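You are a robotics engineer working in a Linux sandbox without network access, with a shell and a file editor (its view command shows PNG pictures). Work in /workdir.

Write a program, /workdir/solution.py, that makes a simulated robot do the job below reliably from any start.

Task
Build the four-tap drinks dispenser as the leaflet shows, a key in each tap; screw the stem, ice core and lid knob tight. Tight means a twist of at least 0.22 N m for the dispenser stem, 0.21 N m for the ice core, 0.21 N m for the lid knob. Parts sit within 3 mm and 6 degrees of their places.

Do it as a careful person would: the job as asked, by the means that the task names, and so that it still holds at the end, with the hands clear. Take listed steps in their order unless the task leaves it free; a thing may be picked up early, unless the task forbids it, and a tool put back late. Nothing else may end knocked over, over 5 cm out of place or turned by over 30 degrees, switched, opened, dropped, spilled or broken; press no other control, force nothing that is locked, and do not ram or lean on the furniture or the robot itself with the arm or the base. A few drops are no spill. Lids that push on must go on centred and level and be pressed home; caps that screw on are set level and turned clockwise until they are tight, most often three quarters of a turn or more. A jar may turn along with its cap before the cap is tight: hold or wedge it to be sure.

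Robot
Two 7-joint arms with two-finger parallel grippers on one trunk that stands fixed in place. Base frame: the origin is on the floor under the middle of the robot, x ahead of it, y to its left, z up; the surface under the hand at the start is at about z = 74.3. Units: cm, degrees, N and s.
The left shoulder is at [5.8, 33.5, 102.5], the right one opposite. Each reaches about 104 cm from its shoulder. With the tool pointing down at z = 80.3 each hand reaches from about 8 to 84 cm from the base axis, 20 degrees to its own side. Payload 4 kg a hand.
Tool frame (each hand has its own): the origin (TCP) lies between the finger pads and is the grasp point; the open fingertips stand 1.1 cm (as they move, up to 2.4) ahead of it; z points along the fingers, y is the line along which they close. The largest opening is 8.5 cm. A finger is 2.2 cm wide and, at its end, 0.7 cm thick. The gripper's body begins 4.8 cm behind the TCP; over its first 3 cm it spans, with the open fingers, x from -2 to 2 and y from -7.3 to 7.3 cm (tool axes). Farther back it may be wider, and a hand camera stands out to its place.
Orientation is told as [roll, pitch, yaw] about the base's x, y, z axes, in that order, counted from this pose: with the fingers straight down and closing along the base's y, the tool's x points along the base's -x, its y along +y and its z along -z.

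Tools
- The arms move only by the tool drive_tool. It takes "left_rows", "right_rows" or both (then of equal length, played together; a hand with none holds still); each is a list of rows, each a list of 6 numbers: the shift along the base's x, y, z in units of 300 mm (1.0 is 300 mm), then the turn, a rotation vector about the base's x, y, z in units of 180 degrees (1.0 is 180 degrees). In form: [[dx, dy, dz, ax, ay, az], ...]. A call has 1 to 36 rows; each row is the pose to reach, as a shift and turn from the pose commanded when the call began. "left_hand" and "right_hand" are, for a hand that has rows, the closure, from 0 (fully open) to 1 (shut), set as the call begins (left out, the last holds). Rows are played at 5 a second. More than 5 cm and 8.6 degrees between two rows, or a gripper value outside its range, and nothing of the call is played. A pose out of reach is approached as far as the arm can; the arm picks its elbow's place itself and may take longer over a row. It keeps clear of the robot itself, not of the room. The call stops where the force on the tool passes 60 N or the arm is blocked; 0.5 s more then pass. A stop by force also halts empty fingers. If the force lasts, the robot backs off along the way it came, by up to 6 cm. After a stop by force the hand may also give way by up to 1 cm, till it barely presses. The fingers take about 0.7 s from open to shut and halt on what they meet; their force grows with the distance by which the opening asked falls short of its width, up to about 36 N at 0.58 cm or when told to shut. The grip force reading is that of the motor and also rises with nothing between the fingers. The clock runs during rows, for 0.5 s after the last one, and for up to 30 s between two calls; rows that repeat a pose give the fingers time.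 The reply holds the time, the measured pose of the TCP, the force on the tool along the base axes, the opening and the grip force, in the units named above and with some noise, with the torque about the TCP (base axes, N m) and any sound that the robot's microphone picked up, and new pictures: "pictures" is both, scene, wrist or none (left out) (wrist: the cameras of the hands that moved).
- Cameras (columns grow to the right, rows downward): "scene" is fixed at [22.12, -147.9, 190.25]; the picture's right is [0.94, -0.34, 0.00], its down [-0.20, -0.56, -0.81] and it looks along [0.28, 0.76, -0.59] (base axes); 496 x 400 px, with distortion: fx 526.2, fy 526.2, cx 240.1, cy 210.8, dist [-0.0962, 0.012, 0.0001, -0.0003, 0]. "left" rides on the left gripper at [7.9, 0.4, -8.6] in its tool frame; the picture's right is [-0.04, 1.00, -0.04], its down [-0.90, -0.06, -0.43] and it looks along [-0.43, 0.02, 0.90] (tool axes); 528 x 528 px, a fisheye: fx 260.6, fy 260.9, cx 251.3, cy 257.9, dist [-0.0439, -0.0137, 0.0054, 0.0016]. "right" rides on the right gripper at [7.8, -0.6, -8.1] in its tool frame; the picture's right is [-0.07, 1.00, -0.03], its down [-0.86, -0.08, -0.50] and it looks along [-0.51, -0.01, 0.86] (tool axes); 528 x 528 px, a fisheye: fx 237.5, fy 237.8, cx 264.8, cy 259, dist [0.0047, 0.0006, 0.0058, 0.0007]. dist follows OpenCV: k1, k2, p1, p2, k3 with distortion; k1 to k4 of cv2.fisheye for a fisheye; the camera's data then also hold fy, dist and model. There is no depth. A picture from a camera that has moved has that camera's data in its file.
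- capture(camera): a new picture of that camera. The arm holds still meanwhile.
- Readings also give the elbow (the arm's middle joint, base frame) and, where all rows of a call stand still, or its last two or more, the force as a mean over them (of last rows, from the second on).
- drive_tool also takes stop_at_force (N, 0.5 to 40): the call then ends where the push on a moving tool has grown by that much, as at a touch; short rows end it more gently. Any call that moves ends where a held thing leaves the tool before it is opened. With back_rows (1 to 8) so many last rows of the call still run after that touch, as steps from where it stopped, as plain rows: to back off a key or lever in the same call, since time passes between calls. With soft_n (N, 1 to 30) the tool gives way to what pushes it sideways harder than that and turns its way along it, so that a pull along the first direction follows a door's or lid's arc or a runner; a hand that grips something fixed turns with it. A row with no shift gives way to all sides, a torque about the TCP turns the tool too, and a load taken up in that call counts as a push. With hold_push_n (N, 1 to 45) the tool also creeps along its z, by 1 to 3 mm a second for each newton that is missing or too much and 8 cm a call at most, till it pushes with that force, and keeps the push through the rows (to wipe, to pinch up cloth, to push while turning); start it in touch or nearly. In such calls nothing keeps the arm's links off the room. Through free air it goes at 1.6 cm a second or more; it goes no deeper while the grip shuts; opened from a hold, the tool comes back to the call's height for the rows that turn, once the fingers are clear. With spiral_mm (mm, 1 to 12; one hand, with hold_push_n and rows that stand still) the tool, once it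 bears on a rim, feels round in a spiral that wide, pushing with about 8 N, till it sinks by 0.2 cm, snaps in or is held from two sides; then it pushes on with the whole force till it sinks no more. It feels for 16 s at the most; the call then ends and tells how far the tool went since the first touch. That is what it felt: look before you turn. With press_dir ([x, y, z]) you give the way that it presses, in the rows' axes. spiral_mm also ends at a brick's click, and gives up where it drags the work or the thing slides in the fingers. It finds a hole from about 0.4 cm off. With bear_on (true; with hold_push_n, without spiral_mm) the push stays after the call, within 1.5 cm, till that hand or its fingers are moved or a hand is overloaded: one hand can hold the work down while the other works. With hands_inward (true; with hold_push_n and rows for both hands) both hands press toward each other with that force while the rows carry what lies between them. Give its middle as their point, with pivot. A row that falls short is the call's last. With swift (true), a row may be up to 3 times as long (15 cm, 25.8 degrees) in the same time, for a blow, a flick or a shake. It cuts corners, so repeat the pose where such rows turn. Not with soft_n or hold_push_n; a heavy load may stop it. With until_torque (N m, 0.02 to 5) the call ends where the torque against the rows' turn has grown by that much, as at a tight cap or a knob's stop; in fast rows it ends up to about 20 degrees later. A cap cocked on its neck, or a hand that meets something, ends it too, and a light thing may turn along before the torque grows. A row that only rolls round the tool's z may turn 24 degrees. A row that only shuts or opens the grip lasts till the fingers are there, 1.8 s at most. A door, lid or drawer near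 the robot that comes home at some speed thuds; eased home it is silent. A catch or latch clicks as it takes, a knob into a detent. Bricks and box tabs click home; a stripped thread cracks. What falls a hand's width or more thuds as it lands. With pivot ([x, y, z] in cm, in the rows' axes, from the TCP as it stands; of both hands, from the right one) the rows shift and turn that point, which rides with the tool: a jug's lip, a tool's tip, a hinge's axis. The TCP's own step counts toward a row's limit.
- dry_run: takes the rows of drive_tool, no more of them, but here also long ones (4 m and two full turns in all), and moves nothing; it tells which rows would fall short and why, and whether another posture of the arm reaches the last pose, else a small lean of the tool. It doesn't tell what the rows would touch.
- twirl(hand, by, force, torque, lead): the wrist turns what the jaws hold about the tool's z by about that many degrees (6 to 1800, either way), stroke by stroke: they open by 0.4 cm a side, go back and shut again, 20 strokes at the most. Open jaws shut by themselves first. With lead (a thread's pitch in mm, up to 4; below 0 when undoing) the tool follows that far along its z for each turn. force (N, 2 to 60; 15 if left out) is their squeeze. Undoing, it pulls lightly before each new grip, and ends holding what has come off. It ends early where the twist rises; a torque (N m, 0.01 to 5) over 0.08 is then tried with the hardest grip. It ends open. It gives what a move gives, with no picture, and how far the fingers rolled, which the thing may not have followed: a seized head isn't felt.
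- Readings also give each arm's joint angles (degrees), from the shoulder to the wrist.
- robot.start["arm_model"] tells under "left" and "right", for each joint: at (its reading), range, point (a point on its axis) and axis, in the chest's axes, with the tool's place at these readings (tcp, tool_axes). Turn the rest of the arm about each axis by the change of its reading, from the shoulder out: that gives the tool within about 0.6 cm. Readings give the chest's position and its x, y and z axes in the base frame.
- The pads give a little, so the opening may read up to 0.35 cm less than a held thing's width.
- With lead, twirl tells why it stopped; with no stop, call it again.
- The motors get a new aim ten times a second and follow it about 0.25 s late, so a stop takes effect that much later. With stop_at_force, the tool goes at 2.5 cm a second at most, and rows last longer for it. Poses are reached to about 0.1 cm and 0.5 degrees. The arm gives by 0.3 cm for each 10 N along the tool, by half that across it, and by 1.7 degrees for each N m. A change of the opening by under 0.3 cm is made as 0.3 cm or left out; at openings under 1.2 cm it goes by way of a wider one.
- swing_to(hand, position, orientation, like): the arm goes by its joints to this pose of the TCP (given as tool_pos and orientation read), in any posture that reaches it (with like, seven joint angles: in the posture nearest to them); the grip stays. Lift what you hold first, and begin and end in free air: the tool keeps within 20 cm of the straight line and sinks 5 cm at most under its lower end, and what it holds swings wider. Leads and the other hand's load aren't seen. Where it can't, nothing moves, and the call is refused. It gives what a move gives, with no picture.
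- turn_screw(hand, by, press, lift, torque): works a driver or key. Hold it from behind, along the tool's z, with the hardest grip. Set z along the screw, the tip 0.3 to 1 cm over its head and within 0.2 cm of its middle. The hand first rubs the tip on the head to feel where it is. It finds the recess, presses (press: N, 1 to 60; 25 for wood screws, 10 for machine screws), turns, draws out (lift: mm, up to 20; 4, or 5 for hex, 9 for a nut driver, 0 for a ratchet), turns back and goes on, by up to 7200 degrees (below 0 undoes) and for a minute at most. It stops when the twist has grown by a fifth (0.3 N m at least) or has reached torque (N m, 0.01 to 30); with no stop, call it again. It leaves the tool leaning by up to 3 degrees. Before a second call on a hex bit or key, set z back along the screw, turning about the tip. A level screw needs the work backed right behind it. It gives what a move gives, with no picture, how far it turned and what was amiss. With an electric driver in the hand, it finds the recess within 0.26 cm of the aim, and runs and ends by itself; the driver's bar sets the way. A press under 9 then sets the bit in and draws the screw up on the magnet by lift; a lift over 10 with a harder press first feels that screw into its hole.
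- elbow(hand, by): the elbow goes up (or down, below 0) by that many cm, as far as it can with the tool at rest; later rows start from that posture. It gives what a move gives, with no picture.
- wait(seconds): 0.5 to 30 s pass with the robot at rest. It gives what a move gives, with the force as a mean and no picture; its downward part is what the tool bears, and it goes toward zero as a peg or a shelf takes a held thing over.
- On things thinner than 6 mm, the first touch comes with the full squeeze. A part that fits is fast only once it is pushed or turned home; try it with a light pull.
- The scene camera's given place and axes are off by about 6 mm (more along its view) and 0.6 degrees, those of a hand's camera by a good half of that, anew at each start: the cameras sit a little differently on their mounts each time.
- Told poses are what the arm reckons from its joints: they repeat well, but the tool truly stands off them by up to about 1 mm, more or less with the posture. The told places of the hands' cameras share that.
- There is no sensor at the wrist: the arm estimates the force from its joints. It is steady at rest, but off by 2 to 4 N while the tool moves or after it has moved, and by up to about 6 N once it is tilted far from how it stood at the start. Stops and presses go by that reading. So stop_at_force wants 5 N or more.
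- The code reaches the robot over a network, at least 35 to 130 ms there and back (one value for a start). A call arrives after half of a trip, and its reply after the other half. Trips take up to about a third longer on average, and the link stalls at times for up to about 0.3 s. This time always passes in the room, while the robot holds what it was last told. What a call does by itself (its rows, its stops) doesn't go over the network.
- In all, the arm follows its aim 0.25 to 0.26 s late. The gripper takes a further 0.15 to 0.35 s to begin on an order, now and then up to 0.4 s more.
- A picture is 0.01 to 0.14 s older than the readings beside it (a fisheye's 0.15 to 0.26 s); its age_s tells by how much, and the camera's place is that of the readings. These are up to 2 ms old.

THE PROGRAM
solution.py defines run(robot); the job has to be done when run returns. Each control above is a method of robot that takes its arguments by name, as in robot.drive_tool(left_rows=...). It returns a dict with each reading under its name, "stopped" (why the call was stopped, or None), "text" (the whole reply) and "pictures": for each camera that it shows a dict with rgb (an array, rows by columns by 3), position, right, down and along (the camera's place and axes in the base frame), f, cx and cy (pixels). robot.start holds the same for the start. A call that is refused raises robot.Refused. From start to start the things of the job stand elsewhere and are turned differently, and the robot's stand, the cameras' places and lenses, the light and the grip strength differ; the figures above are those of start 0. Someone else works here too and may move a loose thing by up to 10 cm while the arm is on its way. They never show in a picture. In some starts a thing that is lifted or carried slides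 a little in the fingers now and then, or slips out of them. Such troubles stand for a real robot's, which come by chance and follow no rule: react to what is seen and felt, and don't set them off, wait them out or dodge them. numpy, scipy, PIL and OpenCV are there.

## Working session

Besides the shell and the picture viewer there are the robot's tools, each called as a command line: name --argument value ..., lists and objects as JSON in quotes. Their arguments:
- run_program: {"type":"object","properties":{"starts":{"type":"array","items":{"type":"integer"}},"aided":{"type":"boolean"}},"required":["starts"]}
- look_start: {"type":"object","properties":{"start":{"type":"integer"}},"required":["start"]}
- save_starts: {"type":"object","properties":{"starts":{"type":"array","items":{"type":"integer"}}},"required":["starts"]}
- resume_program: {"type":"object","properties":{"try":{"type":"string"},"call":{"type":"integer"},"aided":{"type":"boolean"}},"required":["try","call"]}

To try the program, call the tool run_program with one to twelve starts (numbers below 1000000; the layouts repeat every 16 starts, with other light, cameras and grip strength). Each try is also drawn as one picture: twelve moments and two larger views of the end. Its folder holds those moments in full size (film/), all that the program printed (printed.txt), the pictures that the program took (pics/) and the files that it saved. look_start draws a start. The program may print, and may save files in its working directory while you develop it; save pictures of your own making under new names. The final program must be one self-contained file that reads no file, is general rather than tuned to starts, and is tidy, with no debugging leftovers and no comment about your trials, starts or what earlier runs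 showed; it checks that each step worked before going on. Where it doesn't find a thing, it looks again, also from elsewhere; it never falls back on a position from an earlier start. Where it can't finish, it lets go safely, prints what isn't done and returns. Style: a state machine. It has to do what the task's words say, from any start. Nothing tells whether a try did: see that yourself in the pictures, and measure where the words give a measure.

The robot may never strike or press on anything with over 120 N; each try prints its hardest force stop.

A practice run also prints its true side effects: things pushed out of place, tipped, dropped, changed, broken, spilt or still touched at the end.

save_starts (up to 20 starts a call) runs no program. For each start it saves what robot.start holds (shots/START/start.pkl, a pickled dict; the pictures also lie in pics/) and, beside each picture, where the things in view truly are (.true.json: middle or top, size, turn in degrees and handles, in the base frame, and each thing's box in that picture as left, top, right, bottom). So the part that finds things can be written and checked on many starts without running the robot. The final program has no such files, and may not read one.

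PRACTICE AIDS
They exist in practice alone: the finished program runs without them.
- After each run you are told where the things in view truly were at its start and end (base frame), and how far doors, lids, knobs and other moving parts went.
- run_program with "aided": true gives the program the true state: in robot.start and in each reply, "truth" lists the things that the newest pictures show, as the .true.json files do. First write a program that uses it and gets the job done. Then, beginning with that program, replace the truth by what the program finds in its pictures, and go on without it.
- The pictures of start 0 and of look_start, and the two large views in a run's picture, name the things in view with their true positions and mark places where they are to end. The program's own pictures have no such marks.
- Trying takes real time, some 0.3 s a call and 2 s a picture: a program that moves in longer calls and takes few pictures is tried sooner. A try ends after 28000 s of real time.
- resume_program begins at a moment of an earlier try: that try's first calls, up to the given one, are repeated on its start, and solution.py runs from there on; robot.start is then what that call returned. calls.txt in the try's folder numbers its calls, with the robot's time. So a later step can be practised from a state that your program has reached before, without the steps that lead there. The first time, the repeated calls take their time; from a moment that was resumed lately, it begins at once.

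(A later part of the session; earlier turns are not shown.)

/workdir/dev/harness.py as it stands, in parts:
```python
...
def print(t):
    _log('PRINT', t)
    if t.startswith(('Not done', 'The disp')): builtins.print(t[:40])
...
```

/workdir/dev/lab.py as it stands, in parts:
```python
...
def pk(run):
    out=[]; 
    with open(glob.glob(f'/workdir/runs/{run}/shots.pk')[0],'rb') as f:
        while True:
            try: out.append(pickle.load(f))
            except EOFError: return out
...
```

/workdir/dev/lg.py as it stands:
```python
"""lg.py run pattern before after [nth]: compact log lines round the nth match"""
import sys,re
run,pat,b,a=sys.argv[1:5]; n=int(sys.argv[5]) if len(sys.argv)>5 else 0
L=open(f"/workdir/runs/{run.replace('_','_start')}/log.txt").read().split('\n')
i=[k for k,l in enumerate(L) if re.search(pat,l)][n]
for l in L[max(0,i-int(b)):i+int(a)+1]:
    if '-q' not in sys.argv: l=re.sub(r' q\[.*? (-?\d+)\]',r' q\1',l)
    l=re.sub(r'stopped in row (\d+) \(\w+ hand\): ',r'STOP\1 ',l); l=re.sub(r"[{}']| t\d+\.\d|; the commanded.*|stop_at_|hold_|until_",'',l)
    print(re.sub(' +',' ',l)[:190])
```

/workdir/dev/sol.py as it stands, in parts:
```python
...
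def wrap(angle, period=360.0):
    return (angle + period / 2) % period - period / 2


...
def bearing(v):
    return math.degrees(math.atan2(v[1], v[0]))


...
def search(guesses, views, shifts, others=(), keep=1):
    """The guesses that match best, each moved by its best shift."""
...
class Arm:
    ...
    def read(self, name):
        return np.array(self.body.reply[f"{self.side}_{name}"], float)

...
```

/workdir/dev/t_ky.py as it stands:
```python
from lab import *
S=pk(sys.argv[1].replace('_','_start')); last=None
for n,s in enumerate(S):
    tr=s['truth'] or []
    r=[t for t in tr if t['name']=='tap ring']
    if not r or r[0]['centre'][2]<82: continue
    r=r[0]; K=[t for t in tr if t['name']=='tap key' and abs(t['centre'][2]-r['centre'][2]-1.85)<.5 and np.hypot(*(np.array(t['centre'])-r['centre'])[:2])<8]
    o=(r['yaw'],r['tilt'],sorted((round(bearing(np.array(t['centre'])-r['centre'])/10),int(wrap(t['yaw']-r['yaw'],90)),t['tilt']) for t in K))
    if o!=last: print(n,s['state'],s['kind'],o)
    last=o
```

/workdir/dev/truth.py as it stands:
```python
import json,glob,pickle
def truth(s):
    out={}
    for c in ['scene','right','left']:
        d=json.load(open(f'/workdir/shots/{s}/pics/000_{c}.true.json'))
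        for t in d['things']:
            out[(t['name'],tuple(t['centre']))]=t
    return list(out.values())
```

```bash
cd /workdir/dev; for r in 33 34 35 36 37 38 39 40 42 43 44 46; do echo "== $r"; grep KEYS ../runs/042_start$r/log.txt | cut -c1-140; done; python t_ky.py 042_37 | tail -40
```

```text
== 33
 KEYS v[80, 81, 82, 83] ring 0.3 162:0.5/1 -108:-7.1/-2 -19:-2.9/-1 72:0.5/1
 KEYS v[84, 85, 86, 87] ring 0.2 162:0.5/1 -108:-3.8/0 -18:-5.9/-1 72:1.0/1
 KEYS v[88, 89, 90, 91] ring 0.2 162:1.5/1 -109:-1.9/0 -19:-4.5/0 73:1.6/1
 KEYS v[92, 93, 94, 95] ring 0.2 162:0.7/1 -109:-1.6/0 -18:-0.3/0 73:0.1/1
== 34
 KEYS v[87, 88, 89, 90] ring 1.0 73:-1.1/0 162:-0.0/0 -109:-5.2/-2 -17:-1.3/0
 KEYS v[91, 92, 93, 94] ring 1.1 73:-0.9/0 162:0.6/0 -109:-1.8/1 -17:-0.8/0
== 35
 KEYS v[82, 83, 84, 85] ring 1.5 84:-1.9/0 174:0.9/1 -96:0.6/1 -6:-1.3/0
== 36
 KEYS v[90, 91, 92, 93] ring 1.0 103:-0.8/-1 -168:-1.9/-2 -78:0.5/1 11:0.5/1
== 37
 KEYS v[93, 94, 95, 96] ring 0.4 82:0.2/0 173:0.4/0 -96:-0.4/3 -6:-4.9/0
 KEYS v[97, 98, 99, 100] ring 0.3 83:0.2/0 174:1.3/0 -97:-0.7/3 -6:-4.3/0
 KEYS v[101, 102, 103, 104] ring 0.2 83:-0.7/0 174:1.3/0 -97:1.0/3 -7:-5.3/0
 KEYS v[105, 106, 107, 108] ring 0.1 84:-1.5/0 173:0.4/0 -97:-1.3/3 -7:-3.9/0
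== 38
 KEYS v[81, 82, 83, 84] ring 1.0 98:-15.2/-13 -172:-19.5/-18 -81:-12.0/-10 10:-1.4/-2
 KEYS v[85, 86, 87, 88] ring -0.7 98:1.1/1 -171:1.6/1 -81:0.8/1 9:0.6/-2
== 39
 KEYS v[93, 94, 95, 96] ring 2.0 100:13.9/2 -169:-1.5/2 -79:-1.7/-2 10:-0.0/1
 KEYS v[97, 98, 99, 100] ring 2.1 101:-1.9/2 -169:-1.6/2 -79:-1.8/-2 10:-0.8/1
== 40
 KEYS v[83, 84, 85, 86] ring 0.4 -152:-7.3/-6 -63:-29.0/-29 117:11.9/13
 KEYS v[87, 88, 89, 90] ring 0.3 -153:-0.4/0 -63:-2.3/0
== 42
 KEYS v[86, 87, 88, 89] ring 1.5 86:0.3/1 176:-1.8/0 -94:-5.2/-2 -3:-1.6/0
 KEYS v[90, 91, 92, 93] ring -0.1 85:1.2/1 176:-0.5/0 -93:0.2/1 -3:-1.4/0
== 43
 KEYS v[90, 91, 92, 93] ring 0.8 157:-0.0/-1 -113:-3.3/0 -22:-2.5/0 68:0.8/2
== 44
 KEYS v[90, 91, 92, 93] ring 0.7 70:-3.2/0 160:-0.6/0 -110:-3.7/-1 -20:-0.7/0
== 46
 KEYS v[83, 84, 85, 86] ring 1.4 86:-0.1/1 176:-0.6/1 -93:-6.7/-5 -4:-1.0/-1
 KEYS v[87, 88, 89, 90] ring 1.1 86:-0.6/1 176:2.6/1 -94:0.3/2 -4:-1.6/-1
46 aim tap ring (-90.0, 0, [])
53 check key (-90.0, 0, [(0, -1, 0)])
59 check key (-91.0, 0, [(-9, 2, 0), (0, -1, 0)])
65 aim key (-91.0, 0, [(-9, 1, 0), (0, -1, 0)])
66 check key (-91.0, 0, [(-9, 1, 0), (0, -1, 0), (18, 0, 0)])
72 check key (-93.0, 0, [(-9, 3, 0), (0, 0, 0), (9, 0, 0), (18, 1, 0)])
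92 check ice core (-97.0, 0, [(-10, 3, 0), (-1, 0, 0), (8, 0, 0), (17, 0, 0)])
118 aim lid (-96.0, 0, [(-10, 10, 0), (-1, 0, 0), (9, -2, 0), (17, -2, 0)])
119 aim lid (-93.0, 0, [(-9, 10, 0), (0, 0, 0), (9, -3, 0), (18, -2, 0)])
121 aim lid (-92.0, 0, [(-9, 9, 0), (0, 0, 0), (9, -3, 0), (18, -2, 0)])
136 check knob (-93.0, 0, [(-9, 9, 0), (0, 0, 0), (9, -3, 0), (18, -2, 0)])
```

```bash
cd /workdir/dev; cat v.py lab.py | head -120; python lg.py 042_40 'KEYS' 3 40 | cut -c1-170
```

```text
"""v.py run:n,n,... [run:n..] [-z]: pictures of a run (with -z zoomed on the part with its overlay)"""
from lab import *
ims=[]; Z='-z' in sys.argv
for a in sys.argv[1:]:
    if ':' not in a: continue
    run,ns=a.split(':'); S=pk(run.replace('_','_start'))
    for n in map(int,ns.split(',')):
        s=S[n]; im=overlay(pv(s),mine(s),400,pad=30) if Z and mine(s) else s['picture']['rgb'].copy()
        cv2.putText(im,f"{run}:{n} {s['state']} {s['kind']}",(4,14),0,.45,(255,255,0)); ims.append(im)
show(ims,min(4,len(ims)))
import sys,pickle,glob,os; sys.path.insert(0,'/workdir/dev')
from sol import *
import sol
np.set_printoptions(precision=2,suppress=True,linewidth=200)
def shots(run): return pickle.load(open(f'/workdir/runs/{run}/shots.pkl','rb'))
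def view(s,mount=np.zeros(6)):
    if 'picture' in s: return View(s['picture'],s['side'],s['tool'],s['gap'],mount)
    h=s['cam']; r=s['read']
    return View(s,h,frame(r[h+'_tool_pos'],Rotation.from_euler('xyz',r[h+'_orientation'],degrees=True).as_matrix()@FINGERS_DOWN),r[h+'_finger_gap'],mount)
def show(ims,n,name='m'):
    ims=[np.clip(i,0,255).astype(np.uint8) for i in ims]; ims=[i if i.ndim==3 else np.dstack([i]*3) for i in ims]
    h=max(i.shape[0] for i in ims); w=max(i.shape[1] for i in ims)
    ims=[cv2.copyMakeBorder(i,0,h-i.shape[0],0,w-i.shape[1],0) for i in ims]
    while len(ims)%n: ims.append(np.zeros_like(ims[0]))
    cv2.imwrite(f'/workdir/pics/{name}.png',np.vstack([np.hstack(ims[i:i+n]) for i in range(0,len(ims),n)])[...,::-1])
NAMES={'dispenser foot':'foot','drip pan':'drip pan','drip grid':'drip grid','tap ring':'tap ring','tap key':'key','rubber seal':'seal','glass globe':'globe','strainer ring':'strainer','dispenser lid':'lid','dispenser stem':'stem','ice core':'ice core','lid knob':'knob','key block':'key block'}
from truth import truth
def true_size(s):
    T={t['name']:t for t in truth(s)}; T0={t['name']:t for t in truth(0)}
    f=lambda T:sum(T[n]['size'][0] for n in('drip pan','drip grid','tap ring','dispenser foot','dispenser lid','glass globe'))+T['ice core']['size'][2]+T['dispenser stem']['size'][2]
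    return f(T)/f(T0)
def true_things(tr,size):
    return [Thing(NAMES[t['name']],frame([*t['centre'][:2],t['foot_top_z'][0]],turn(UP*t['yaw'])),size) for t in tr if t['name'] in NAMES]
def overlay(v,things,px=440,others=(),pad=14):
    P=np.vstack([v.project(t.point(t.shape.skin)) for t in things[:1]]); lo=P.min(0)-pad; hi=P.max(0)+pad; w=(hi-lo).max(); lo=(lo+hi)/2-w/2; k=px/w
    im=cv2.warpAffine(v.rgb,np.array([[k,0,-lo[0]*k],[0,k,-lo[1]*k]]),(px,px),flags=cv2.INTER_CUBIC); im=np.clip(im,0,255).astype(np.uint8)
    for t,col in zip(things,[(255,0,255),(0,255,255),(255,0,0)]*9):
        for p in v.project(t.edges(v,[o for o in others if o is not t])[0]): cv2.circle(im,tuple(np.round((p-lo)*k*8).astype(int)),8,col,-1,cv2.LINE_AA,3)
    return im
def pk(run):
    out=[]; 
    with open(glob.glob(f'/workdir/runs/{run}/shots.pk')[0],'rb') as f:
        while True:
            try: out.append(pickle.load(f))
            except EOFError: return out
_shots=shots
def shots(run): return _shots(run) if os.path.exists(f'/workdir/runs/{run}/shots.pkl') else [s for s in pk(run) if s['state']=='survey']
def pv(s): return view(s,s['mount'])
def mine(s):
    t=[Thing(k,p,s['size']) for k,p,w,m in s['things'] if m]
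    if t and s['held'] is not None: t[0].pose=s['tool']@s['held']
    return t
class FakeRobot:
    start=pickle.load(open('/workdir/shots/0/start.pkl','rb'))
def scene_at(run,n):
    """the scene as believed at picture n of a run"""
    P=pk(run); s=P[n]; S=Scene.__new__(Scene); S.size=s['size']; S.lost=[]
    S.loose,S.built,S.fixtures=([Thing(k,p,s['size']) for k,p,w,m in s['things'] if w==c] for c in 'lbf')
    first=next(x for x in P if x['things']); T=[Thing(k,p,s['size']) for k,p,w,m in first['things']]
    S.table=Table([view(x,next(y['mount'] for y in P[::-1] if y['side']==x['side'])) for x in P if x['state']=='survey'],T[0]); S.table.z=s['z']; S.leaflet=S.table.leaflet(T)
    return S
 c217 l 16 [56.68 1.96 104.41] [0.1 -0.1 102.9] F[0.8 1.2 2.7] T[-0.15 0.15 0.23] g1.87/0.0 q56 
 c218 l 17 [56.77 1.92 104.48] [0.0 -0.1 -166.7] F[0.6 0.1 3.1] T[0.03 0.07 0.07] g1.87/0.1 q-28 
 c219 l 17 [56.79 1.99 104.41] [-0.2 0.1 -76.8] F[-0.4 0.9 1.5] T[-0.07 -0.07 0.09] g1.87/0.1 q-114 
 KEYS v[83, 84, 85, 86] ring 0.4 -152:-7.3/-6 -63:-29.0/-29 117:11.9/13
 c220 l 36 [47.97 -0.42 92.82] [0.2 -0.1 27.6] F[1.2 1.9 2.7] T[-0.4 0.22 0.19] g0.59/0.1 q120 
 c221 l 4 [47.9 -0.44 90.15] [0.0 0.1 27.3] F[-0.7 0.0 1.6] T[-0.04 0.04 0.1] g0.59/0.0 q120 
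 c222 l 10 force: 6 [48.8 -2.24 90.18] [0.1 0.1 27.3] F[-0.5 1.1 0.7] T[-0.16 -0.01 0.27] g0.59/0.1 q119 
 c223 l 10 force: 6 [49.42 -1.92 90.3] [0.0 0.2 27.2] F[-2.6 -1.2 2.6] T[-0.01 0.12 0.08] g0.59/0.1 q120 
 c224 l 3 [48.56 -2.35 90.18] [-0.2 -0.3 27.7] F[0.8 0.3 0.9] T[-0.1 0.13 0.06] g0.59/0.1 q118 
 c225 l 21 [58.9 -7.0 90.24] [-8.1 2.9 117.0] F[-0.9 1.9 2.3] T[-0.08 0.01 0.15] g0.59/0.2 q36 
 c226 l 10 force: 6 [60.64 -6.18 90.25] [-8.1 2.9 117.0] F[-0.3 0.8 2.7] T[-0.1 0.05 0.12] g0.59/0.0 q37 
 c227 l 10 force: 6 [60.38 -5.56 90.24] [-8.1 3.0 116.9] F[2.4 -2.3 -0.4] T[0.07 0.24 0.19] g0.59/0.1 q38 
 c228 l 3 [60.81 -6.43 90.21] [-8.1 2.9 117.0] F[-0.7 0.7 1.1] T[-0.19 -0.12 0.1] g0.59/0.0 q37 
 c229 l 25 [38.01 65.06 107.99] [0.2 4.8 -140.0] F[-1.2 0.5 0.2] T[-0.04 -0.16 0.08] g0.59/0.2 q29 
 c230 r 28 [50.64 8.71 90.19] [7.9 3.1 -62.2] F[-0.6 0.9 -0.5] T[-0.05 -0.03 0.22] g0.59/0.1 q46 
 c231 r 10 force: 6 [52.44 9.72 90.32] [8.3 3.0 -62.2] F[0.4 1.3 0.2] T[-0.01 0.07 0.11] g0.59/0.1 q48 
 c232 r 10 force: 6 [52.74 9.11 90.26] [8.3 3.1 -62.1] F[-0.2 4.7 -1.2] T[0.03 0.31 0.06] g0.59/0.1 q48 
 c233 r 3 [52.27 10.0 90.15] [7.8 3.2 -61.9] F[0.3 -0.5 0.1] T[0.05 0.0 0.16] g0.59/0.1 q48 
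 c234 r 29 [38.02 -65.0 107.98] [0.0 4.7 139.9] F[0.0 1.7 0.2] T[-0.1 0.06 -0.02] g0.59/0.0 q-2 
 c235 l 32 [56.73 1.94 104.42] [0.2 0.0 13.5] F[-0.4 0.7 2.4] T[-0.15 0.09 0.08] g0.59/0.1 q140 
 c236 l 17 [56.75 1.96 104.44] [0.1 0.1 103.1] F[0.0 1.4 1.4] T[-0.35 -0.07 0.2] g0.59/0.1 q56 
 c237 l 17 [56.74 1.93 104.46] [0.1 0.1 -166.7] F[0.3 0.6 0.9] T[-0.19 0.06 0.09] g0.59/0.1 q-28 
 c238 l 17 [56.76 1.97 104.38] [-0.1 0.2 -76.7] F[0.2 1.6 0.8] T[-0.23 0.11 0.19] g0.59/0.0 q-114 
 KEYS v[87, 88, 89, 90] ring 0.3 -153:-0.4/0 -63:-2.3/0
 c239 l 27 [69.32 20.98 94.15] [-0.1 25.9 128.6] F[-1.3 2.4 0.9] T[-0.34 -0.16 0.04] g0.0/35.4 q72 
 c240 l 10 [50.58 11.39 94.14] [-0.3 26.1 153.4] F[0.2 1.3 1.4] T[-0.07 0.07 0.14] g0.0/35.5 q27 
 c241 l 12 [54.23 -9.35 94.13] [0.1 25.9 178.8] F[-0.9 1.8 1.6] T[-0.12 0.02 0.11] g0.0/34.9 q-29 
 c242 l 15 [61.85 25.98 94.12] [-0.2 26.0 129.7] F[-0.2 2.2 1.2] T[-0.3 -0.03 0.15] g0.0/34.8 q63 
 c243 l 11 [43.39 15.98 94.17] [0.2 26.3 154.8] F[0.7 1.4 1.0] T[-0.16 0.06 0.14] g0.0/35.2 q8 
 c244 l 11 [47.37 -4.74 94.09] [0.0 26.0 179.9] F[-0.6 1.8 3.2] T[-0.17 0.1 0.04] g0.0/35.4 q-50 
 c245 l 20 [38.0 65.05 108.03] [0.0 5.0 -140.0] F[0.5 -0.7 2.9] T[0.08 0.06 0.09] g0.0/35.4 q28 
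 c246 r 23 [48.5 1.22 94.12] [-0.1 25.8 176.4] F[0.3 1.5 1.2] T[-0.06 0.17 -0.11] g0.0/33.7 q-93 
 c247 r 14 [42.97 -19.04 94.14] [0.1 26.3 -158.8] F[0.2 2.3 -0.4] T[0.02 -0.09 0.02] g0.0/34.5 q-42 
 c248 r 11 [60.79 -30.35 94.16] [-0.3 26.0 -134.0] F[-1.5 1.4 0.3] T[-0.25 -0.04 -0.06] g0.0/34.4 q12 
 c249 r 16 [38.0 -65.05 108.02] [0.0 5.0 140.4] F[0.0 1.8 -0.5] T[0.09 0.06 0.02] g0.0/34.3 q-18 
 c250 l 18 [82.34 30.56 94.16] [0.1 25.7 140.9] F[-0.2 1.4 1.6] T[-0.12 0.08 -0.09] g0.0/35.6 q59 
 c251 l 10 [68.47 17.47 94.15] [-0.1 26.1 165.4] F[-1.2 1.6 1.8] T[-0.03 -0.05 0.05] g0.0/35.3 q34 
 c252 l 10 [74.26 -0.63 94.09] [0.2 26.1 -169.3] F[0.0 1.8 0.5] T[-0.17 0.07 0.02] g0.0/34.9 q-25 
 c253 l 21 [37.98 64.99 108.05] [0.0 4.9 -140.0] F[0.0 1.2 0.1] T[-0.15 -0.04 0.2] g0.0/36.0 q30 
 c254 r 24 [72.87 3.69 94.12] [0.3 26.1 172.4] F[-0.2 1.3 -1.4] T[-0.04 -0.22 0.09] g0.0/33.9 q-62 
 c255 r 10 [68.62 -14.14 94.16] [-0.3 26.0 -163.0] F[-1.2 1.7 1.3] T[0.05 0.01 -0.15] g0.0/34.2 q-40 
 c256 r 10 [82.2 -26.56 94.12] [0.0 26.1 -137.7] F[-0.6 2.0 -0.7] T[-0.23 -0.12 0.04] g0.0/34.2 q24 
 c257 r 19 [38.05 -64.98 108.01] [0.1 5.0 140.0] F[0.4 1.0 0.0] T[0.01 0.01 0.13] g0.0/33.6 q-23 
 c258 l 14 [54.38 50.91 94.1] [-0.1 25.9 155.6] F[-2.0 1.3 2.2] T[-0.17 -0.17 0.12] g0.0/35.3 q96 
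```

```bash
cd /workdir/dev; python v.py 042_40:91,92,94,95; python - <<'E'
from lab import *
P=pk('042_start40')
for n in (82,83,91,92,94,95):
    print(n,[(t['centre'],t['size'],t['yaw'],t['tilt']) for t in P[n]['truth'] if t['name']=='tap key' and t['centre'][2]<82], P[n]['z'])
print([ (k,p[:3,3]) for k,p,w,m in P[91]['things'] if k in('drip grid','drip pan','tap ring')])
E
```

```text
82 [([53.6, 7.2, 77.0], [2.5, 1.6, 3.7], -83.0, 103)] 73.13163470960401
83 [([53.6, 7.2, 77.0], [2.5, 1.6, 3.7], -83.0, 103)] 73.13163470960401
91 [([53.6, 7.2, 77.0], [2.5, 1.6, 3.7], -83.0, 103)] 73.13163470960401
92 [([53.6, 7.2, 77.0], [2.5, 1.6, 3.7], -83.0, 103)] 73.13163470960401
94 [([53.6, 7.2, 77.0], [2.5, 1.6, 3.7], -83.0, 103)] 73.13163470960401
95 [([53.6, 7.2, 77.0], [2.5, 1.6, 3.7], -83.0, 103)] 73.13163470960401
[('drip pan', array([57.  ,  2.16, 74.72])), ('drip grid', array([57.08,  2.12, 75.03])), ('tap ring', array([56.88,  1.91, 82.99]))]
```

View /workdir/pics/m.png

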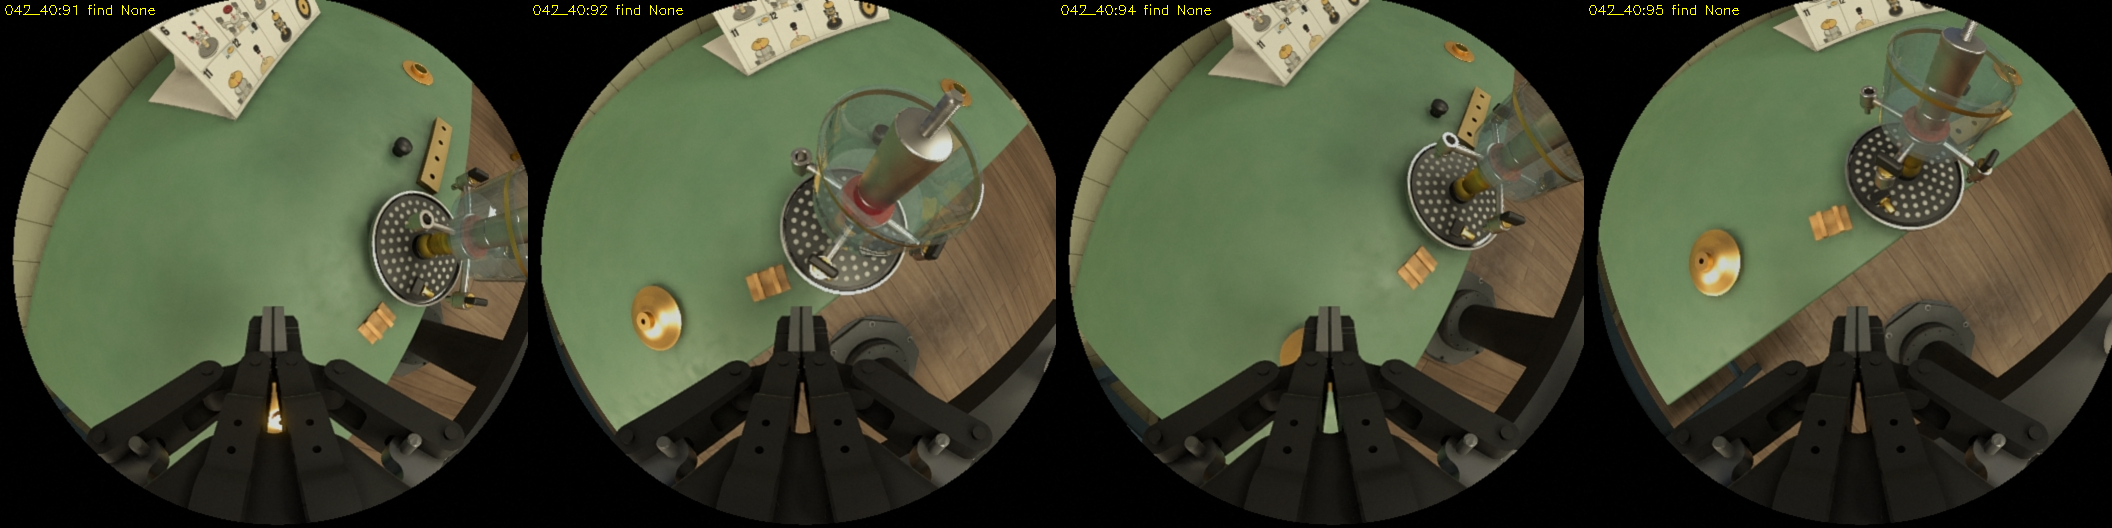

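```bash
cd /workdir/dev; cat t_th.py; cat > t_jolt.py <<'E'
from lab import *
import re
for d in sorted(glob.glob(f'/workdir/runs/{sys.argv[1]}_*')):
    run=os.path.basename(d); L=open(d+'/log.txt').read().split('\n')
    i=[k for k,l in enumerate(L) if l.startswith('PLAN ice core') and 'seat' in l]
    if not i: continue
    out=[]; prev=None
    for l in L[i[-1]:]:
        if 'KEYS' in l or l.startswith('PLAN str'): K=l; break
        m=re.search(r'\[([^\]]*)\] \[([^\]]*)\] F\[([^\]]*)\] T\[([^\]]*)\].* (-?\d+)\]',l)
        if not m: continue
        if 'until_torque' in l: out.append(f"{abs(int(m[5])-int(prev[5]))}deg dz{float(m[1].split()[2])-float(prev[1].split()[2]):+.2f} F[{m[3]}] T{m[4].split()[2]}")
        prev=m
    print(run[9:],re.findall(r'/(-?\d+)',K),' | '.join(out[-3:]))
E
python t_jolt.py 042
```

```text
from lab import *
for d in sorted(glob.glob(f'/workdir/runs/{sys.argv[1]}_*')):
    run=os.path.basename(d); P=pk(run); out=[]
    for kind,sup in(('stem','foot'),('ice core','stem'),('knob','ice core')):
        n=[i for i,s in enumerate(P) if s['kind']==kind and s['state']=='check' and s['goal'][2,3]>s['z']+3]
        if not n: continue
        def y(i,k):
            for s in P[i::-1]:
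                for t in s['truth'] or []:
                    if NAMES.get(t['name'])==k: return t['yaw']
        a,b=n[0]-1,n[0]; out.append(f"{(y(a,kind)-y(b,kind)-y(a,sup)+y(b,sup))%360:.0f}"+(f"(r{wrap(y(b,'tap ring')-y(a,'tap ring')):.0f} g{wrap(y(b,'globe')-y(a,'globe')):.0f})" if kind=='ice core' else ''))
    print(run[:3],run[9:],*out,end=' | ')
33 ['1', '-2', '-1', '1'] 245deg dz-0.13 F[-1.1 -2.6 5.4] T0.06 | 32deg dz-0.02 F[-0.5 -0.3 0.6] T-0.04 | 205deg dz-0.09 F[0.4 1.1 -2.4] T-0.22
34 ['0', '0', '-2', '0'] 245deg dz-0.09 F[-1.1 -0.9 3.7] T0.27 | 245deg dz-0.08 F[-1.7 1.1 5.6] T0.15 | 128deg dz-0.06 F[-0.2 1.2 1.3] T-0.17
35 ['0', '1', '1', '0'] 246deg dz-0.16 F[-0.7 1.3 4.8] T0.02 | 245deg dz-0.14 F[-0.8 3.4 5.0] T0.01 | 176deg dz-0.08 F[-0.2 1.1 1.9] T-0.15
36 ['-1', '-2', '1', '1'] 240deg dz-0.13 F[-1.8 -2.7 5.8] T0.2 | 240deg dz-0.12 F[-2.4 -0.5 5.6] T0.09 | 202deg dz-0.08 F[-1.3 -1.3 -1.7] T-0.16
37 ['0', '0', '3', '0'] 246deg dz-0.11 F[-0.1 -2.0 2.3] T0.17 | 175deg dz-0.07 F[1.0 0.6 -1.4] T0.11 | 242deg dz-0.14 F[0.2 -0.4 -1.9] T-0.32
38 ['-13', '-18', '-10', '-2'] 246deg dz-0.08 F[-1.0 -5.1 4.1] T0.19 | 53deg dz-0.02 F[-0.9 -0.5 -0.1] T-0.04 | 19deg dz-0.01 F[0.2 -0.5 0.0] T-0.13
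39 ['2', '2', '-2', '1'] 244deg dz-0.12 F[-0.3 0.1 5.2] T0.1 | 245deg dz-0.10 F[1.7 1.0 4.1] T0.11 | 210deg dz-0.11 F[0.7 1.1 0.4] T-0.26
40 ['-6', '-29', '13'] 248deg dz-0.11 F[-1.2 1.0 5.0] T0.24 | 249deg dz-0.11 F[-0.7 -2.4 4.0] T0.05 | 20deg dz-0.13 F[-2.8 -0.4 -0.2] T-0.02
42 ['1', '0', '-2', '0'] 246deg dz-0.14 F[-2.8 -2.2 3.7] T0.01 | 245deg dz-0.13 F[-2.6 -3.9 4.3] T0.08 | 56deg dz-0.03 F[-2.5 -1.0 -0.3] T-0.27
43 ['-1', '0', '0', '2'] 245deg dz-0.10 F[-2.5 -3.9 5.4] T0.03 | 246deg dz-0.12 F[-0.9 1.0 6.6] T-0.09 | 115deg dz-0.06 F[0.1 -0.2 0.5] T-0.26
44 ['0', '0', '-1', '0'] 238deg dz-0.10 F[-2.3 -0.8 3.5] T-0.14 | 238deg dz-0.13 F[-5.0 -0.1 5.3] T-0.15 | 172deg dz-0.07 F[-0.4 -0.2 1.1] T-0.55
46 ['1', '1', '-5', '-1'] 248deg dz-0.09 F[-0.9 0.3 4.3] T0.01 | 248deg dz-0.12 F[0.9 1.4 4.6] T0.18 | 205deg dz-0.09 F[-0.3 -0.8 2.0] T-0.11
```

```bash
cd /workdir/dev; ls ../runs | cut -d_ -f1 | uniq -c | tr '\n' ' '; cat > t_jolt.py <<'E'
from lab import *
import re
for d in sorted(glob.glob(f'/workdir/runs/{sys.argv[1]}_*')):
    run=os.path.basename(d)
    try: L=open(d+'/log.txt').read().split('\n'); P=pk(run)
    except Exception: continue
    i=[k for k,l in enumerate(L) if l.startswith('PLAN ice core') and 'seat' in l]
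    if not i: continue
    out=[]; prev=None
    for l in L[i[-1]+1:]:
        if 'KEYS' in l or l.startswith('PLAN'): break
        m=re.search(r'\[([^\]]*)\] \[([^\]]*)\] F\[([^\]]*)\] T\[([^\]]*)\].* (-?\d+)\]',l)
        if not m: continue
        if 'until_torque' in l: out.append(f"{abs(int(m[5])-int(prev[5]))}({float(m[1].split()[2])-float(prev[1].split()[2]):+.2f})")
        prev=m
    def keys(s):
        T=s['truth'] or []; r=[t for t in T if t['name']=='tap ring']
        if not r: return None
        return {int(round((bearing(np.subtract(t['centre'],r[0]['centre']))-r[0]['yaw'])/90))%4:round(float(wrap(t['yaw']-r[0]['yaw'],90))) for t in T if t['name']=='tap key' and t['centre'][2]>r[0]['centre'][2]}
    n=[k for k,s in enumerate(P) if s['kind']=='ice core' and s['state']=='check' and s['goal'][2,3]>s['z']+3]
    if not n: continue
    a=next((keys(s) for s in P[n[0]-1::-1] if keys(s)),{}); b=keys(P[n[0]]) or {}
    print(run[:3],run[9:],[b[k]-a.get(k,0) for k in b],' '.join(out[-3:]))
E
python t_jolt.py '0[23]?'
```

```text
      1 002       1 003       1 004       1 005       1 006       1 007       1 008       1 009       1 010       1 011       8 012       2 013       3 014       1 015       1 016       1 017       3 018       6 019       1 020       6 021       6 022      10 023       1 024       4 025       4 026      12 027       1 028       1 029       1 030       1 031       1 032       1 033       1 034       1 035       1 036       1 037       1 038       1 039       1 040       1 041      12 042 021 2 [1, 1, 1, 1] 245(-0.10) 246(-0.10) 133(-0.03)
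022 0 [0, 0, 0, 0] 132(-0.06) 247(-0.12) 122(-0.04)
022 1 [0, 0, 0, 1] 245(-0.10) 245(-0.11) 245(-0.08)
022 2 [0, 0, 0, 0] 246(-0.06) 246(-0.11) 135(-0.05)
022 3 [13, 11, 23, 8] 199(-0.07) 30(-0.04) 2(+0.00)
022 4 [0, 1, 1, 0] 243(-0.11) 243(-0.11) 152(-0.07)
022 5 [2, 0, 1, 1] 51(-0.02) 248(-0.12) 47(-0.01)
023 10 [0, -1, -1, 0] 248(-0.11) 248(-0.10) 48(-0.02)
023 11 [-1, -1, -1, 0] 27(-0.02) 249(-0.11) 71(-0.04)
023 12 [0, 0, 0, 0] 240(-0.11) 239(-0.10) 204(-0.08)
023 13 [0, -2, -1, 1] 245(-0.09) 187(-0.07) 10(+0.00)
023 14 [1, 0, 0, 0] 247(-0.12) 247(-0.13) 204(-0.11)
023 7 [-2, -1, 1, -1] 33(-0.02) 4(-0.01) 1(+0.01)
023 9 [0, -1, 0, 0] 61(-0.03) 248(-0.10) 194(-0.10)
026 1 [-1, -6, -6, 0] 245(-0.07) 43(-0.02) 218(-0.13)
026 8 [-1, -1, 0, 0] 249(-0.12) 171(-0.06) 95(-0.04)
027 16 [0, 0, 0, 0] 243(-0.11) 242(-0.12) 65(-0.03)
027 18 [6, 7, 20, -4] 246(-0.14) 43(-0.02) 70(-0.03)
027 19 [10, -19, 17, 16] 247(-0.11) 9(-0.01) 3(-0.01)
027 20 [0, -1, 0] 241(-0.09) 240(-0.11) 216(-0.09)
027 21 [0, 0, 0, 0] 248(-0.11) 191(-0.10) 172(-0.06)
027 22 [1, 1, 0, 1] 95(-0.03) 247(-0.11) 209(-0.09)
027 23 [-27, 24] 60(-0.10) 22(-0.01) 30(-0.04)
027 24 [4, -12, 2, -4] 195(-0.09) 249(-0.07) 55(-0.02)
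027 25 [-1, 0, -1, 0] 245(-0.13) 245(-0.13) 23(-0.04)
027 29 [0, 1, 0, 0] 244(-0.12) 244(-0.12) 243(-0.12)
027 31 [-1, -1, 2, 1] 244(-0.12) 244(-0.09) 73(-0.05)
```

```bash
cd /workdir/dev; ls -t *.py | head -20 | tr '\n' ' '; for r in ../runs/02[89]_* ../runs/03?_* ../runs/040_*; do echo "== $r: $(ls $r | tr '\n' ' ')"; head -c 600 $r/printed.txt; done
```

```text
t_jolt.py sol.py t_slot.py t_ins5.py t_th.py t_st2.py t_nud.py harness.py resume.py t_lid2.py t_ins4.py t_ins3.py t_ins2.py t_ins.py t_low.py t_lid.py t_z.py exp7.py exp6.py exp5.py == ../runs/028_start23: calls.txt film film.png log.txt pics printed.txt solution.py 
Traceback (most recent call last):
  File "solution.py", line 15, in run
    robot.wait(seconds=5); rep('   wait',robot.capture(camera='scene'))
                           ~~~^^^^^^^^^^^^^^^^^^^^^^^^^^^^^^^^^^^^^^^^^
  File "solution.py", line 6, in rep
    print(tag,'Tz',r['right_ft_torque'][2],'core',y('ice core'),'globe',y('glass globe'),'ring',ring['yaw'],ring['tilt'],K,r.get(== ../runs/029_start23: calls.txt film film.png log.txt pics printed.txt solution.py 
== ../runs/030_start23: calls.txt film film.png log.txt pics printed.txt solution.py 
== ../runs/031_start23: calls.txt film film.png log.txt pics printed.txt solution.py 
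== ../runs/032_start23: calls.txt film film.png log.txt pics printed.txt solution.py 
== ../runs/033_start23: calls.txt film film.png log.txt pics printed.txt solution.py 
== ../runs/034_start23: calls.txt film film.png pics printed.txt solution.py 
== ../runs/035_start23: calls.txt film film.png log.txt pics printed.txt solution.py 
== ../runs/036_start19: calls.txt film film.png log.txt pics printed.txt shots.pk solution.py 
Not done: squaring a key
== ../runs/037_start23: calls.txt film film.png log.txt pics printed.txt shots.pk solution.py 
Not done: key, key, strainer, lid, knob,
== ../runs/038_start23: calls.txt film film.png log.txt pics printed.txt shots.pk solution.py 
Not done: key, key, strainer, lid, knob,
== ../runs/039_start23: calls.txt film film.png log.txt pics printed.txt shots.pk solution.py 
Not done: key, key, strainer, lid, knob
== ../runs/040_start23: calls.txt film film.png log.txt pics printed.txt shots.pk solution.py 
Not done: key, key, strainer, lid, knob
```

```bash
cd /workdir/dev; for r in 029 030 031 032 033 035; do echo "== $r"; tail -n 9 ../runs/${r}_start23/solution.py | cut -c1-210; cut -c1-200 ../runs/${r}_start23/log.txt | head -14; done
```

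```text
== 029
    f=open('log.txt','w')
    def roll(a,step,**k):
        n=max(1,round(abs(a)/step)); return robot.drive_tool(right_rows=[[0,0,0,0,0,-a*(i+1)/n/180] for i in range(n)],**k)
    def hand(c,**k): return robot.drive_tool(right_rows=[[0]*6]*6,right_hand=c,**k)
    rep('a',roll(100,10,hold_push_n=5,pictures='scene'))
    hand(0.48); roll(-100,20); rep('regrip',hand(1.0,pictures='scene'))
    for k in range(12):
        r=roll(20,10,hold_push_n=5,pictures='scene'); rep(f'turn{120+20*k}',r)
        rep('   open',hand(0.48,pictures='scene')); roll(-20,20); rep('   shut',hand(1.0,pictures='scene'))
a Tz 0.21 core [-125.0] globe [-165.0] ring -77.0 0 [0, 1, -1, 2] 
regrip Tz 0.24 core [-125.0] globe [-165.0] ring -77.0 0 [0, 1, -1, 2] 
turn120 Tz 0.02 core [-145.0] globe [-165.0] ring -77.0 0 [0, 1, -1, 2] 
   open Tz 0.14 core [-146.0] globe [-165.0] ring -77.0 0 [0, 1, -1, 2] 
   shut Tz 0.18 core [-146.0] globe [-165.0] ring -77.0 0 [0, 1, -1, 2] 
turn140 Tz 0.24 core [-166.0] globe [-165.0] ring -77.0 0 [0, 1, -1, 2] 
   open Tz 0.21 core [-166.0] globe [-165.0] ring -77.0 0 [0, 1, -1, 2] 
   shut Tz 0.15 core [-166.0] globe [-165.0] ring -77.0 0 [0, 1, -1, 2] 
turn160 Tz 0.24 core [174.0] globe [-165.0] ring -77.0 0 [0, 1, -1, 2] 
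   open Tz 0.07 core [174.0] globe [-165.0] ring -77.0 0 [0, 1, -1, 2] 
   shut Tz 0.14 core [174.0] globe [-165.0] ring -77.0 0 [0, 1, -1, 2] 
turn180 Tz 0.24 core [154.0] globe [-165.0] ring -77.0 0 [0, 1, -1, 2] 
   open Tz 0.22 core [154.0] globe [-165.0] ring -77.0 0 [0, 1, -1, 2] 
   shut Tz 0.32 core [154.0] globe [-165.0] ring -77.0 0 [0, 1, -1, 2] 
== 030
    roll(100,10,hold_push_n=5); hand(0.48); roll(-100,20); ch(hand(1.0,**P))
    V={'fast p5':(22,dict(hold_push_n=5)),'slow p5':(10,dict(hold_push_n=5)),'slow p20':(10,dict(hold_push_n=20)),'slow p1':(10,dict(hold_push_n=1)),'slow none':(10,{})}
    for rep in range(3):
        for name,(step,k) in V.items():
            a=ch(roll(to(112),step,**k,**P)); y=st['y']; b=ch(hand(1.0,25,**P)); c=ch(roll(to(-160),22,hold_push_n=3,**P))
            print(name,a,'dwell',b,'back',c,y,file=f,flush=True)
        a=ch(roll(to(120),22,hold_push_n=5,**P)); o=[]
        for n in (5,5,15): o+=[ch(hand(0.48,n,**P)),st['y']]
        print('open',a,o,ch(hand(1.0,**P)),st['y'],ch(roll(to(-160),22,hold_push_n=3,**P)),file=f,flush=True)
fast p5 0 dwell 0 back 0 112.0
slow p5 0 dwell 1 back 40 112.0
slow p20 1 dwell 1 back 1 113.0
slow p1 1 dwell 0 back 3 112.0
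slow none 1 dwell 1 back 0 112.0
open 0 ['0', 120.0, '0', 120.0, '0', 120.0] 0 120.0 1
fast p5 1 dwell 0 back 0 112.0
slow p5 0 dwell 0 back 0 112.0
slow p20 20 dwell 0 back 4 129.0
slow p1 17 dwell 1 back 0 129.0
slow none 0 dwell 0 back 0 112.0
open 0 ['0', 120.0, '0', 120.0, '0', 120.0] 0 120.0 0
fast p5 0 dwell 0 back 0 112.0
slow p5 0 dwell 0 back 0 112.0
== 031
    R={n:[] for n in V}
    for rep in range(10):
        for name,(step,k) in V.items():
            if 'light' in name: g=hand(k['right_hand'])['right_grasp_force']
            for y in ((-70,-170) if 'outside' in name else (110,-170)):
                a=ch(roll(to(y),step,**k,**P)); e=to(y)
                R[name].append(('.' if a in '0123' else a)+(f'/{e:.0f}' if abs(e)>2 else ''))
            if 'light' in name: hand(1.0)
        open('log.txt','w').write('\n'.join(f"{n}: {' '.join(v)}" for n,v in R.items())+f' grip {g}')
fast none: . . 32(3k)/16 0(3k) 20(3k)/16 0(3k) 1(3k) 0(3k) 0(3k) 0(3k) 0(3k) 0(3k) 0(3k) 0(3k) 0(3k) 0(3k) 0(3k) 0(3k) 0(3k) 0(3k)
slow none: . . 0(3k) 0(3k) 0(3k) 0(3k) 0(3k) 0(3k) 0(3k) 0(3k) 0(3k) 0(3k) 0(3k) 0(3k) 0(3k) 0(3k) 0(3k) 0(3k) 0(3k) 0(3k)
fast p5: 225/15 1(3k) 0(3k) 0(3k) 0(3k) 0(3k) 0(3k) 0(3k) 0(3k) 0(3k) 0(3k) 0(3k) 0(3k) 0(3k) 0(3k) 0(3k) 0(3k) 0(3k) 0(3k) 0(3k)
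slow p5: 1(3k) 1(3k) 0(3k) 4(3k)/13 0(3k) 0(3k) 0(3k) 0(3k) 1(3k) 0(3k) 0(3k) 0(3k) 0(3k) 0(3k) 0(3k) 0(3k) 0(3k) 0(3k) 0(3k) 0(3k)
slow light: 13(3k)/20 1(3k) 0(3k) 0(3k) 0(3k) 1(3k) 1(3k) 0(3k) 0(3k) 0(3k) 0(3k) 0(3k) 21(3k)/10 20(3k) 0(3k)/3 0(3k) 0(3k) 0(3k) 0(3k) 0(3k)
crawl: 0(3k) 0(3k) 0(3k) 0(3k) 0(3k) 0(3k) 0(3k) 0(3k) 1(3k) 0(3k) 0(3k) 0(3k) 0(3k) 0(3k) 0(3k) 0(3k) 0(3k) 0(3k) 0(3k) 0(3k)
outside p5: 0(3k) 0(3k) 0(3k) 0(3k) 3(3k) 0(3k) 1(3k) 0(3k) 0(3k) 0(3k) 0(3k) 0(3k) 0(3k) 0(3k) 0(3k) 0(3k) 0(3k) 0(3k) 0(3k) 0(3k) grip 4.5
== 032
    to=lambda y:(st['y']-y+180)%360-180
    roll(100,10,hold_push_n=5); hand(0.48); roll(-100,20); ch(hand(1.0,**P))
    def line(r):
        c=ch(r); y=lambda n:[int(t['yaw']) for t in r['truth'] if t['name']==n][0]
        return f"{r['right_orientation'][2]:.0f}>{y('ice core')} s{y('dispenser stem')} T{r['right_ft_torque'][2]:.1f}"+('' if c in '01' else f' K{c}')+(' '+r['heard'] if r.get('heard') else '')
    for step,n in ((4,24),(12,8)):
        ch(roll(to(165),10,**P))
        print(' | '.join(line(roll(step,step,**P)) for _ in range(n)),file=f,flush=True)
        print('back',' | '.join(line(roll(-12,12,**P)) for _ in range(7)),file=f,flush=True)
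-133>161 s144 T0.2 | -137>157 s144 T0.1 | -141>153 s144 T0.2 | -145>149 s144 T0.1 | -149>145 s144 T0.1 | -153>141 s144 T0.1 | -157>137 s144 T0.2 | -160>133 s144 T0.1 | -165>129 s144 T0.1 | -169>125 s1
back 147>98 s137 T-0.2 | 159>111 s137 T0.1 | 172>123 s137 T0.1 | -177>135 s137 T0.1 | -165>147 s137 T0.3 | -153>159 s137 T0.1 | -141>171 s137 T0.2
-159>153 s137 T0.1 | -171>141 s137 T0.2 | 178>129 s137 T0.1 | 165>117 s137 T0.1 | 153>119 s135 T0.2 K9 | 141>107 s135 T0.2 | 130>96 s135 T0.4 | 118>90 s135 T0.6
back 128>100 s135 T-0.0 | 141>113 s135 T0.1 | 153>125 s135 T0.1 | 165>137 s135 T0.2 | 177>149 s135 T0.1 | -171>161 s135 T0.2 | -159>173 s135 T0.2
== 033
    def up(z): return robot.drive_tool(right_rows=[[0,0,z/30,0,0,0]]*2)
    for rep in range(12):
        for name,(step,z) in V.items():
            F[name]=up(z)['right_ft_force'][2]
            for rel in (-40,25):
                y=st['s']+rel; a=ch(roll(to(y),max(step,abs(to(y))/35),**P)); e=to(y)
                R[name].append((' ' if rel<0 else ',')+('' if int(a)<4 else a)+(f'/{e:.0f}' if abs(e)>4 else ''))
            up(-z)
        open('log.txt','w').write('\n'.join(f"{n} {F[n]}: {''.join(v)}" for n,v in R.items())+f" stem {st['s']}")
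fast pull 26.3:  , 4, ,/-18 /-14,/-79 /-14,/-79 /-14,/-79 /-14,/-79 /-14,/-79 /-14,/-79 /-15,/-80 /-14,/-80 /-15,/-80
slow pull 28.4:  , , /-14,/-79 /-14,/-79 /-14,/-79 /-14,/-79 /-14,/-79 /-14,/-79 /-14,/-80 /-14,/-79 /-14,/-79 /-14,/-80
fast none 36.9:  , , /-14,/-79 /-14,/-80 /-13,/-80 /-13,/-79 /-13,/-79 /-14,/-79 /-14,/-79 /-14,/-79 /-14,/-80 /-14,/-80
slow none 37.3:  31/9, , /-14,/-79 /-15,/-80 /-15,/-79 /-14,/-79 /-14,/-79 /-15,/-79 /-15,/-80 /-14,/-80 /-14,/-80 /-15,/-80
crawl none 37.5:  , ,39 /-15,/-80 /-15,/-80 /-14,/-79 /-13,/-79 /-14,/-79 /-14,/-78 /-14,/-79 /-14,/-79 /-15,/-79 /-14,/-80
fast push 46.1:  , ,22/-45 /-14,/-79 /-14,/-79 /-15,/-79 /-14,/-80 /-14,/-79 /-14,/-79 /-13,/-79 /-15,/-79 /-15,/-79 /-16,/-80
slow push 45.9:  45/10,23/6 , /-14,/-79 /-14,/-79 /-15,/-79 /-15,/-79 /-14,/-79 /-13,/-79 /-14,/-79 /-15,/-80 /-15,/-80 /-15,/-80 stem 9.0
== 035
        regrip()
        for name,(step,z) in V.items():
            if name=='light': regrip(2.85)
            bad=0
            for rel in (-40,15):
                arm.follow([at(z)]*2+rolled(at(z),to(rel),step if rel<0 else 22),**P); a=ch(); e=to(rel); F[name]=arm.read('ft_force')[2]
                R[name].append((' ' if rel<0 else ',')+('' if a<4 else f'{a:.0f}')+(f'/{e:.0f}' if abs(e)>5 else '')); bad+=abs(e)>5
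            if bad: regrip()
        open('log.txt','w').write('\n'.join(f"{n} {F[n]}: {''.join(v)}" for n,v in R.items())+f" stem {st['dispenser stem']['yaw']}")
fast pull -6.6:  , , , , , , , , , , , , , , , , , , , ,
slow pull -13.1:  ,/-18 ,/-50 27/17, , 27/11, , ,/-48 ,/-42 ,/-30 ,/-37 ,/-34 ,/-34 ,/-48 ,/-30 ,/-43 /7,/-30 /10,/-23 /6,/-31 ,/-47 /7,/-37
fast none 5.4:  4, , , , 103/23, ,/-6 , , , , , , , , , , , , , ,
slow none 5.0:  4, , 8/21, 26/17, ,4 , , , , , , , , , , , , , , ,
crawl 2.5:  , , 77/24, 29/28, 43/31, 11/21, , , , , , , , , , , , , , ,
fast push 13.2:  , , 7/40,33 , , , 14/-6, , , , , , , , , , , , , ,
slow push 23.2:  , , , , , , , , , , , , , , , , , , , ,
light 4.7:  /6, /6, /7,30/-9 , /8, , , , , , /6, ,/-9 , ,/-8 , , , , , , stem -90.0
```

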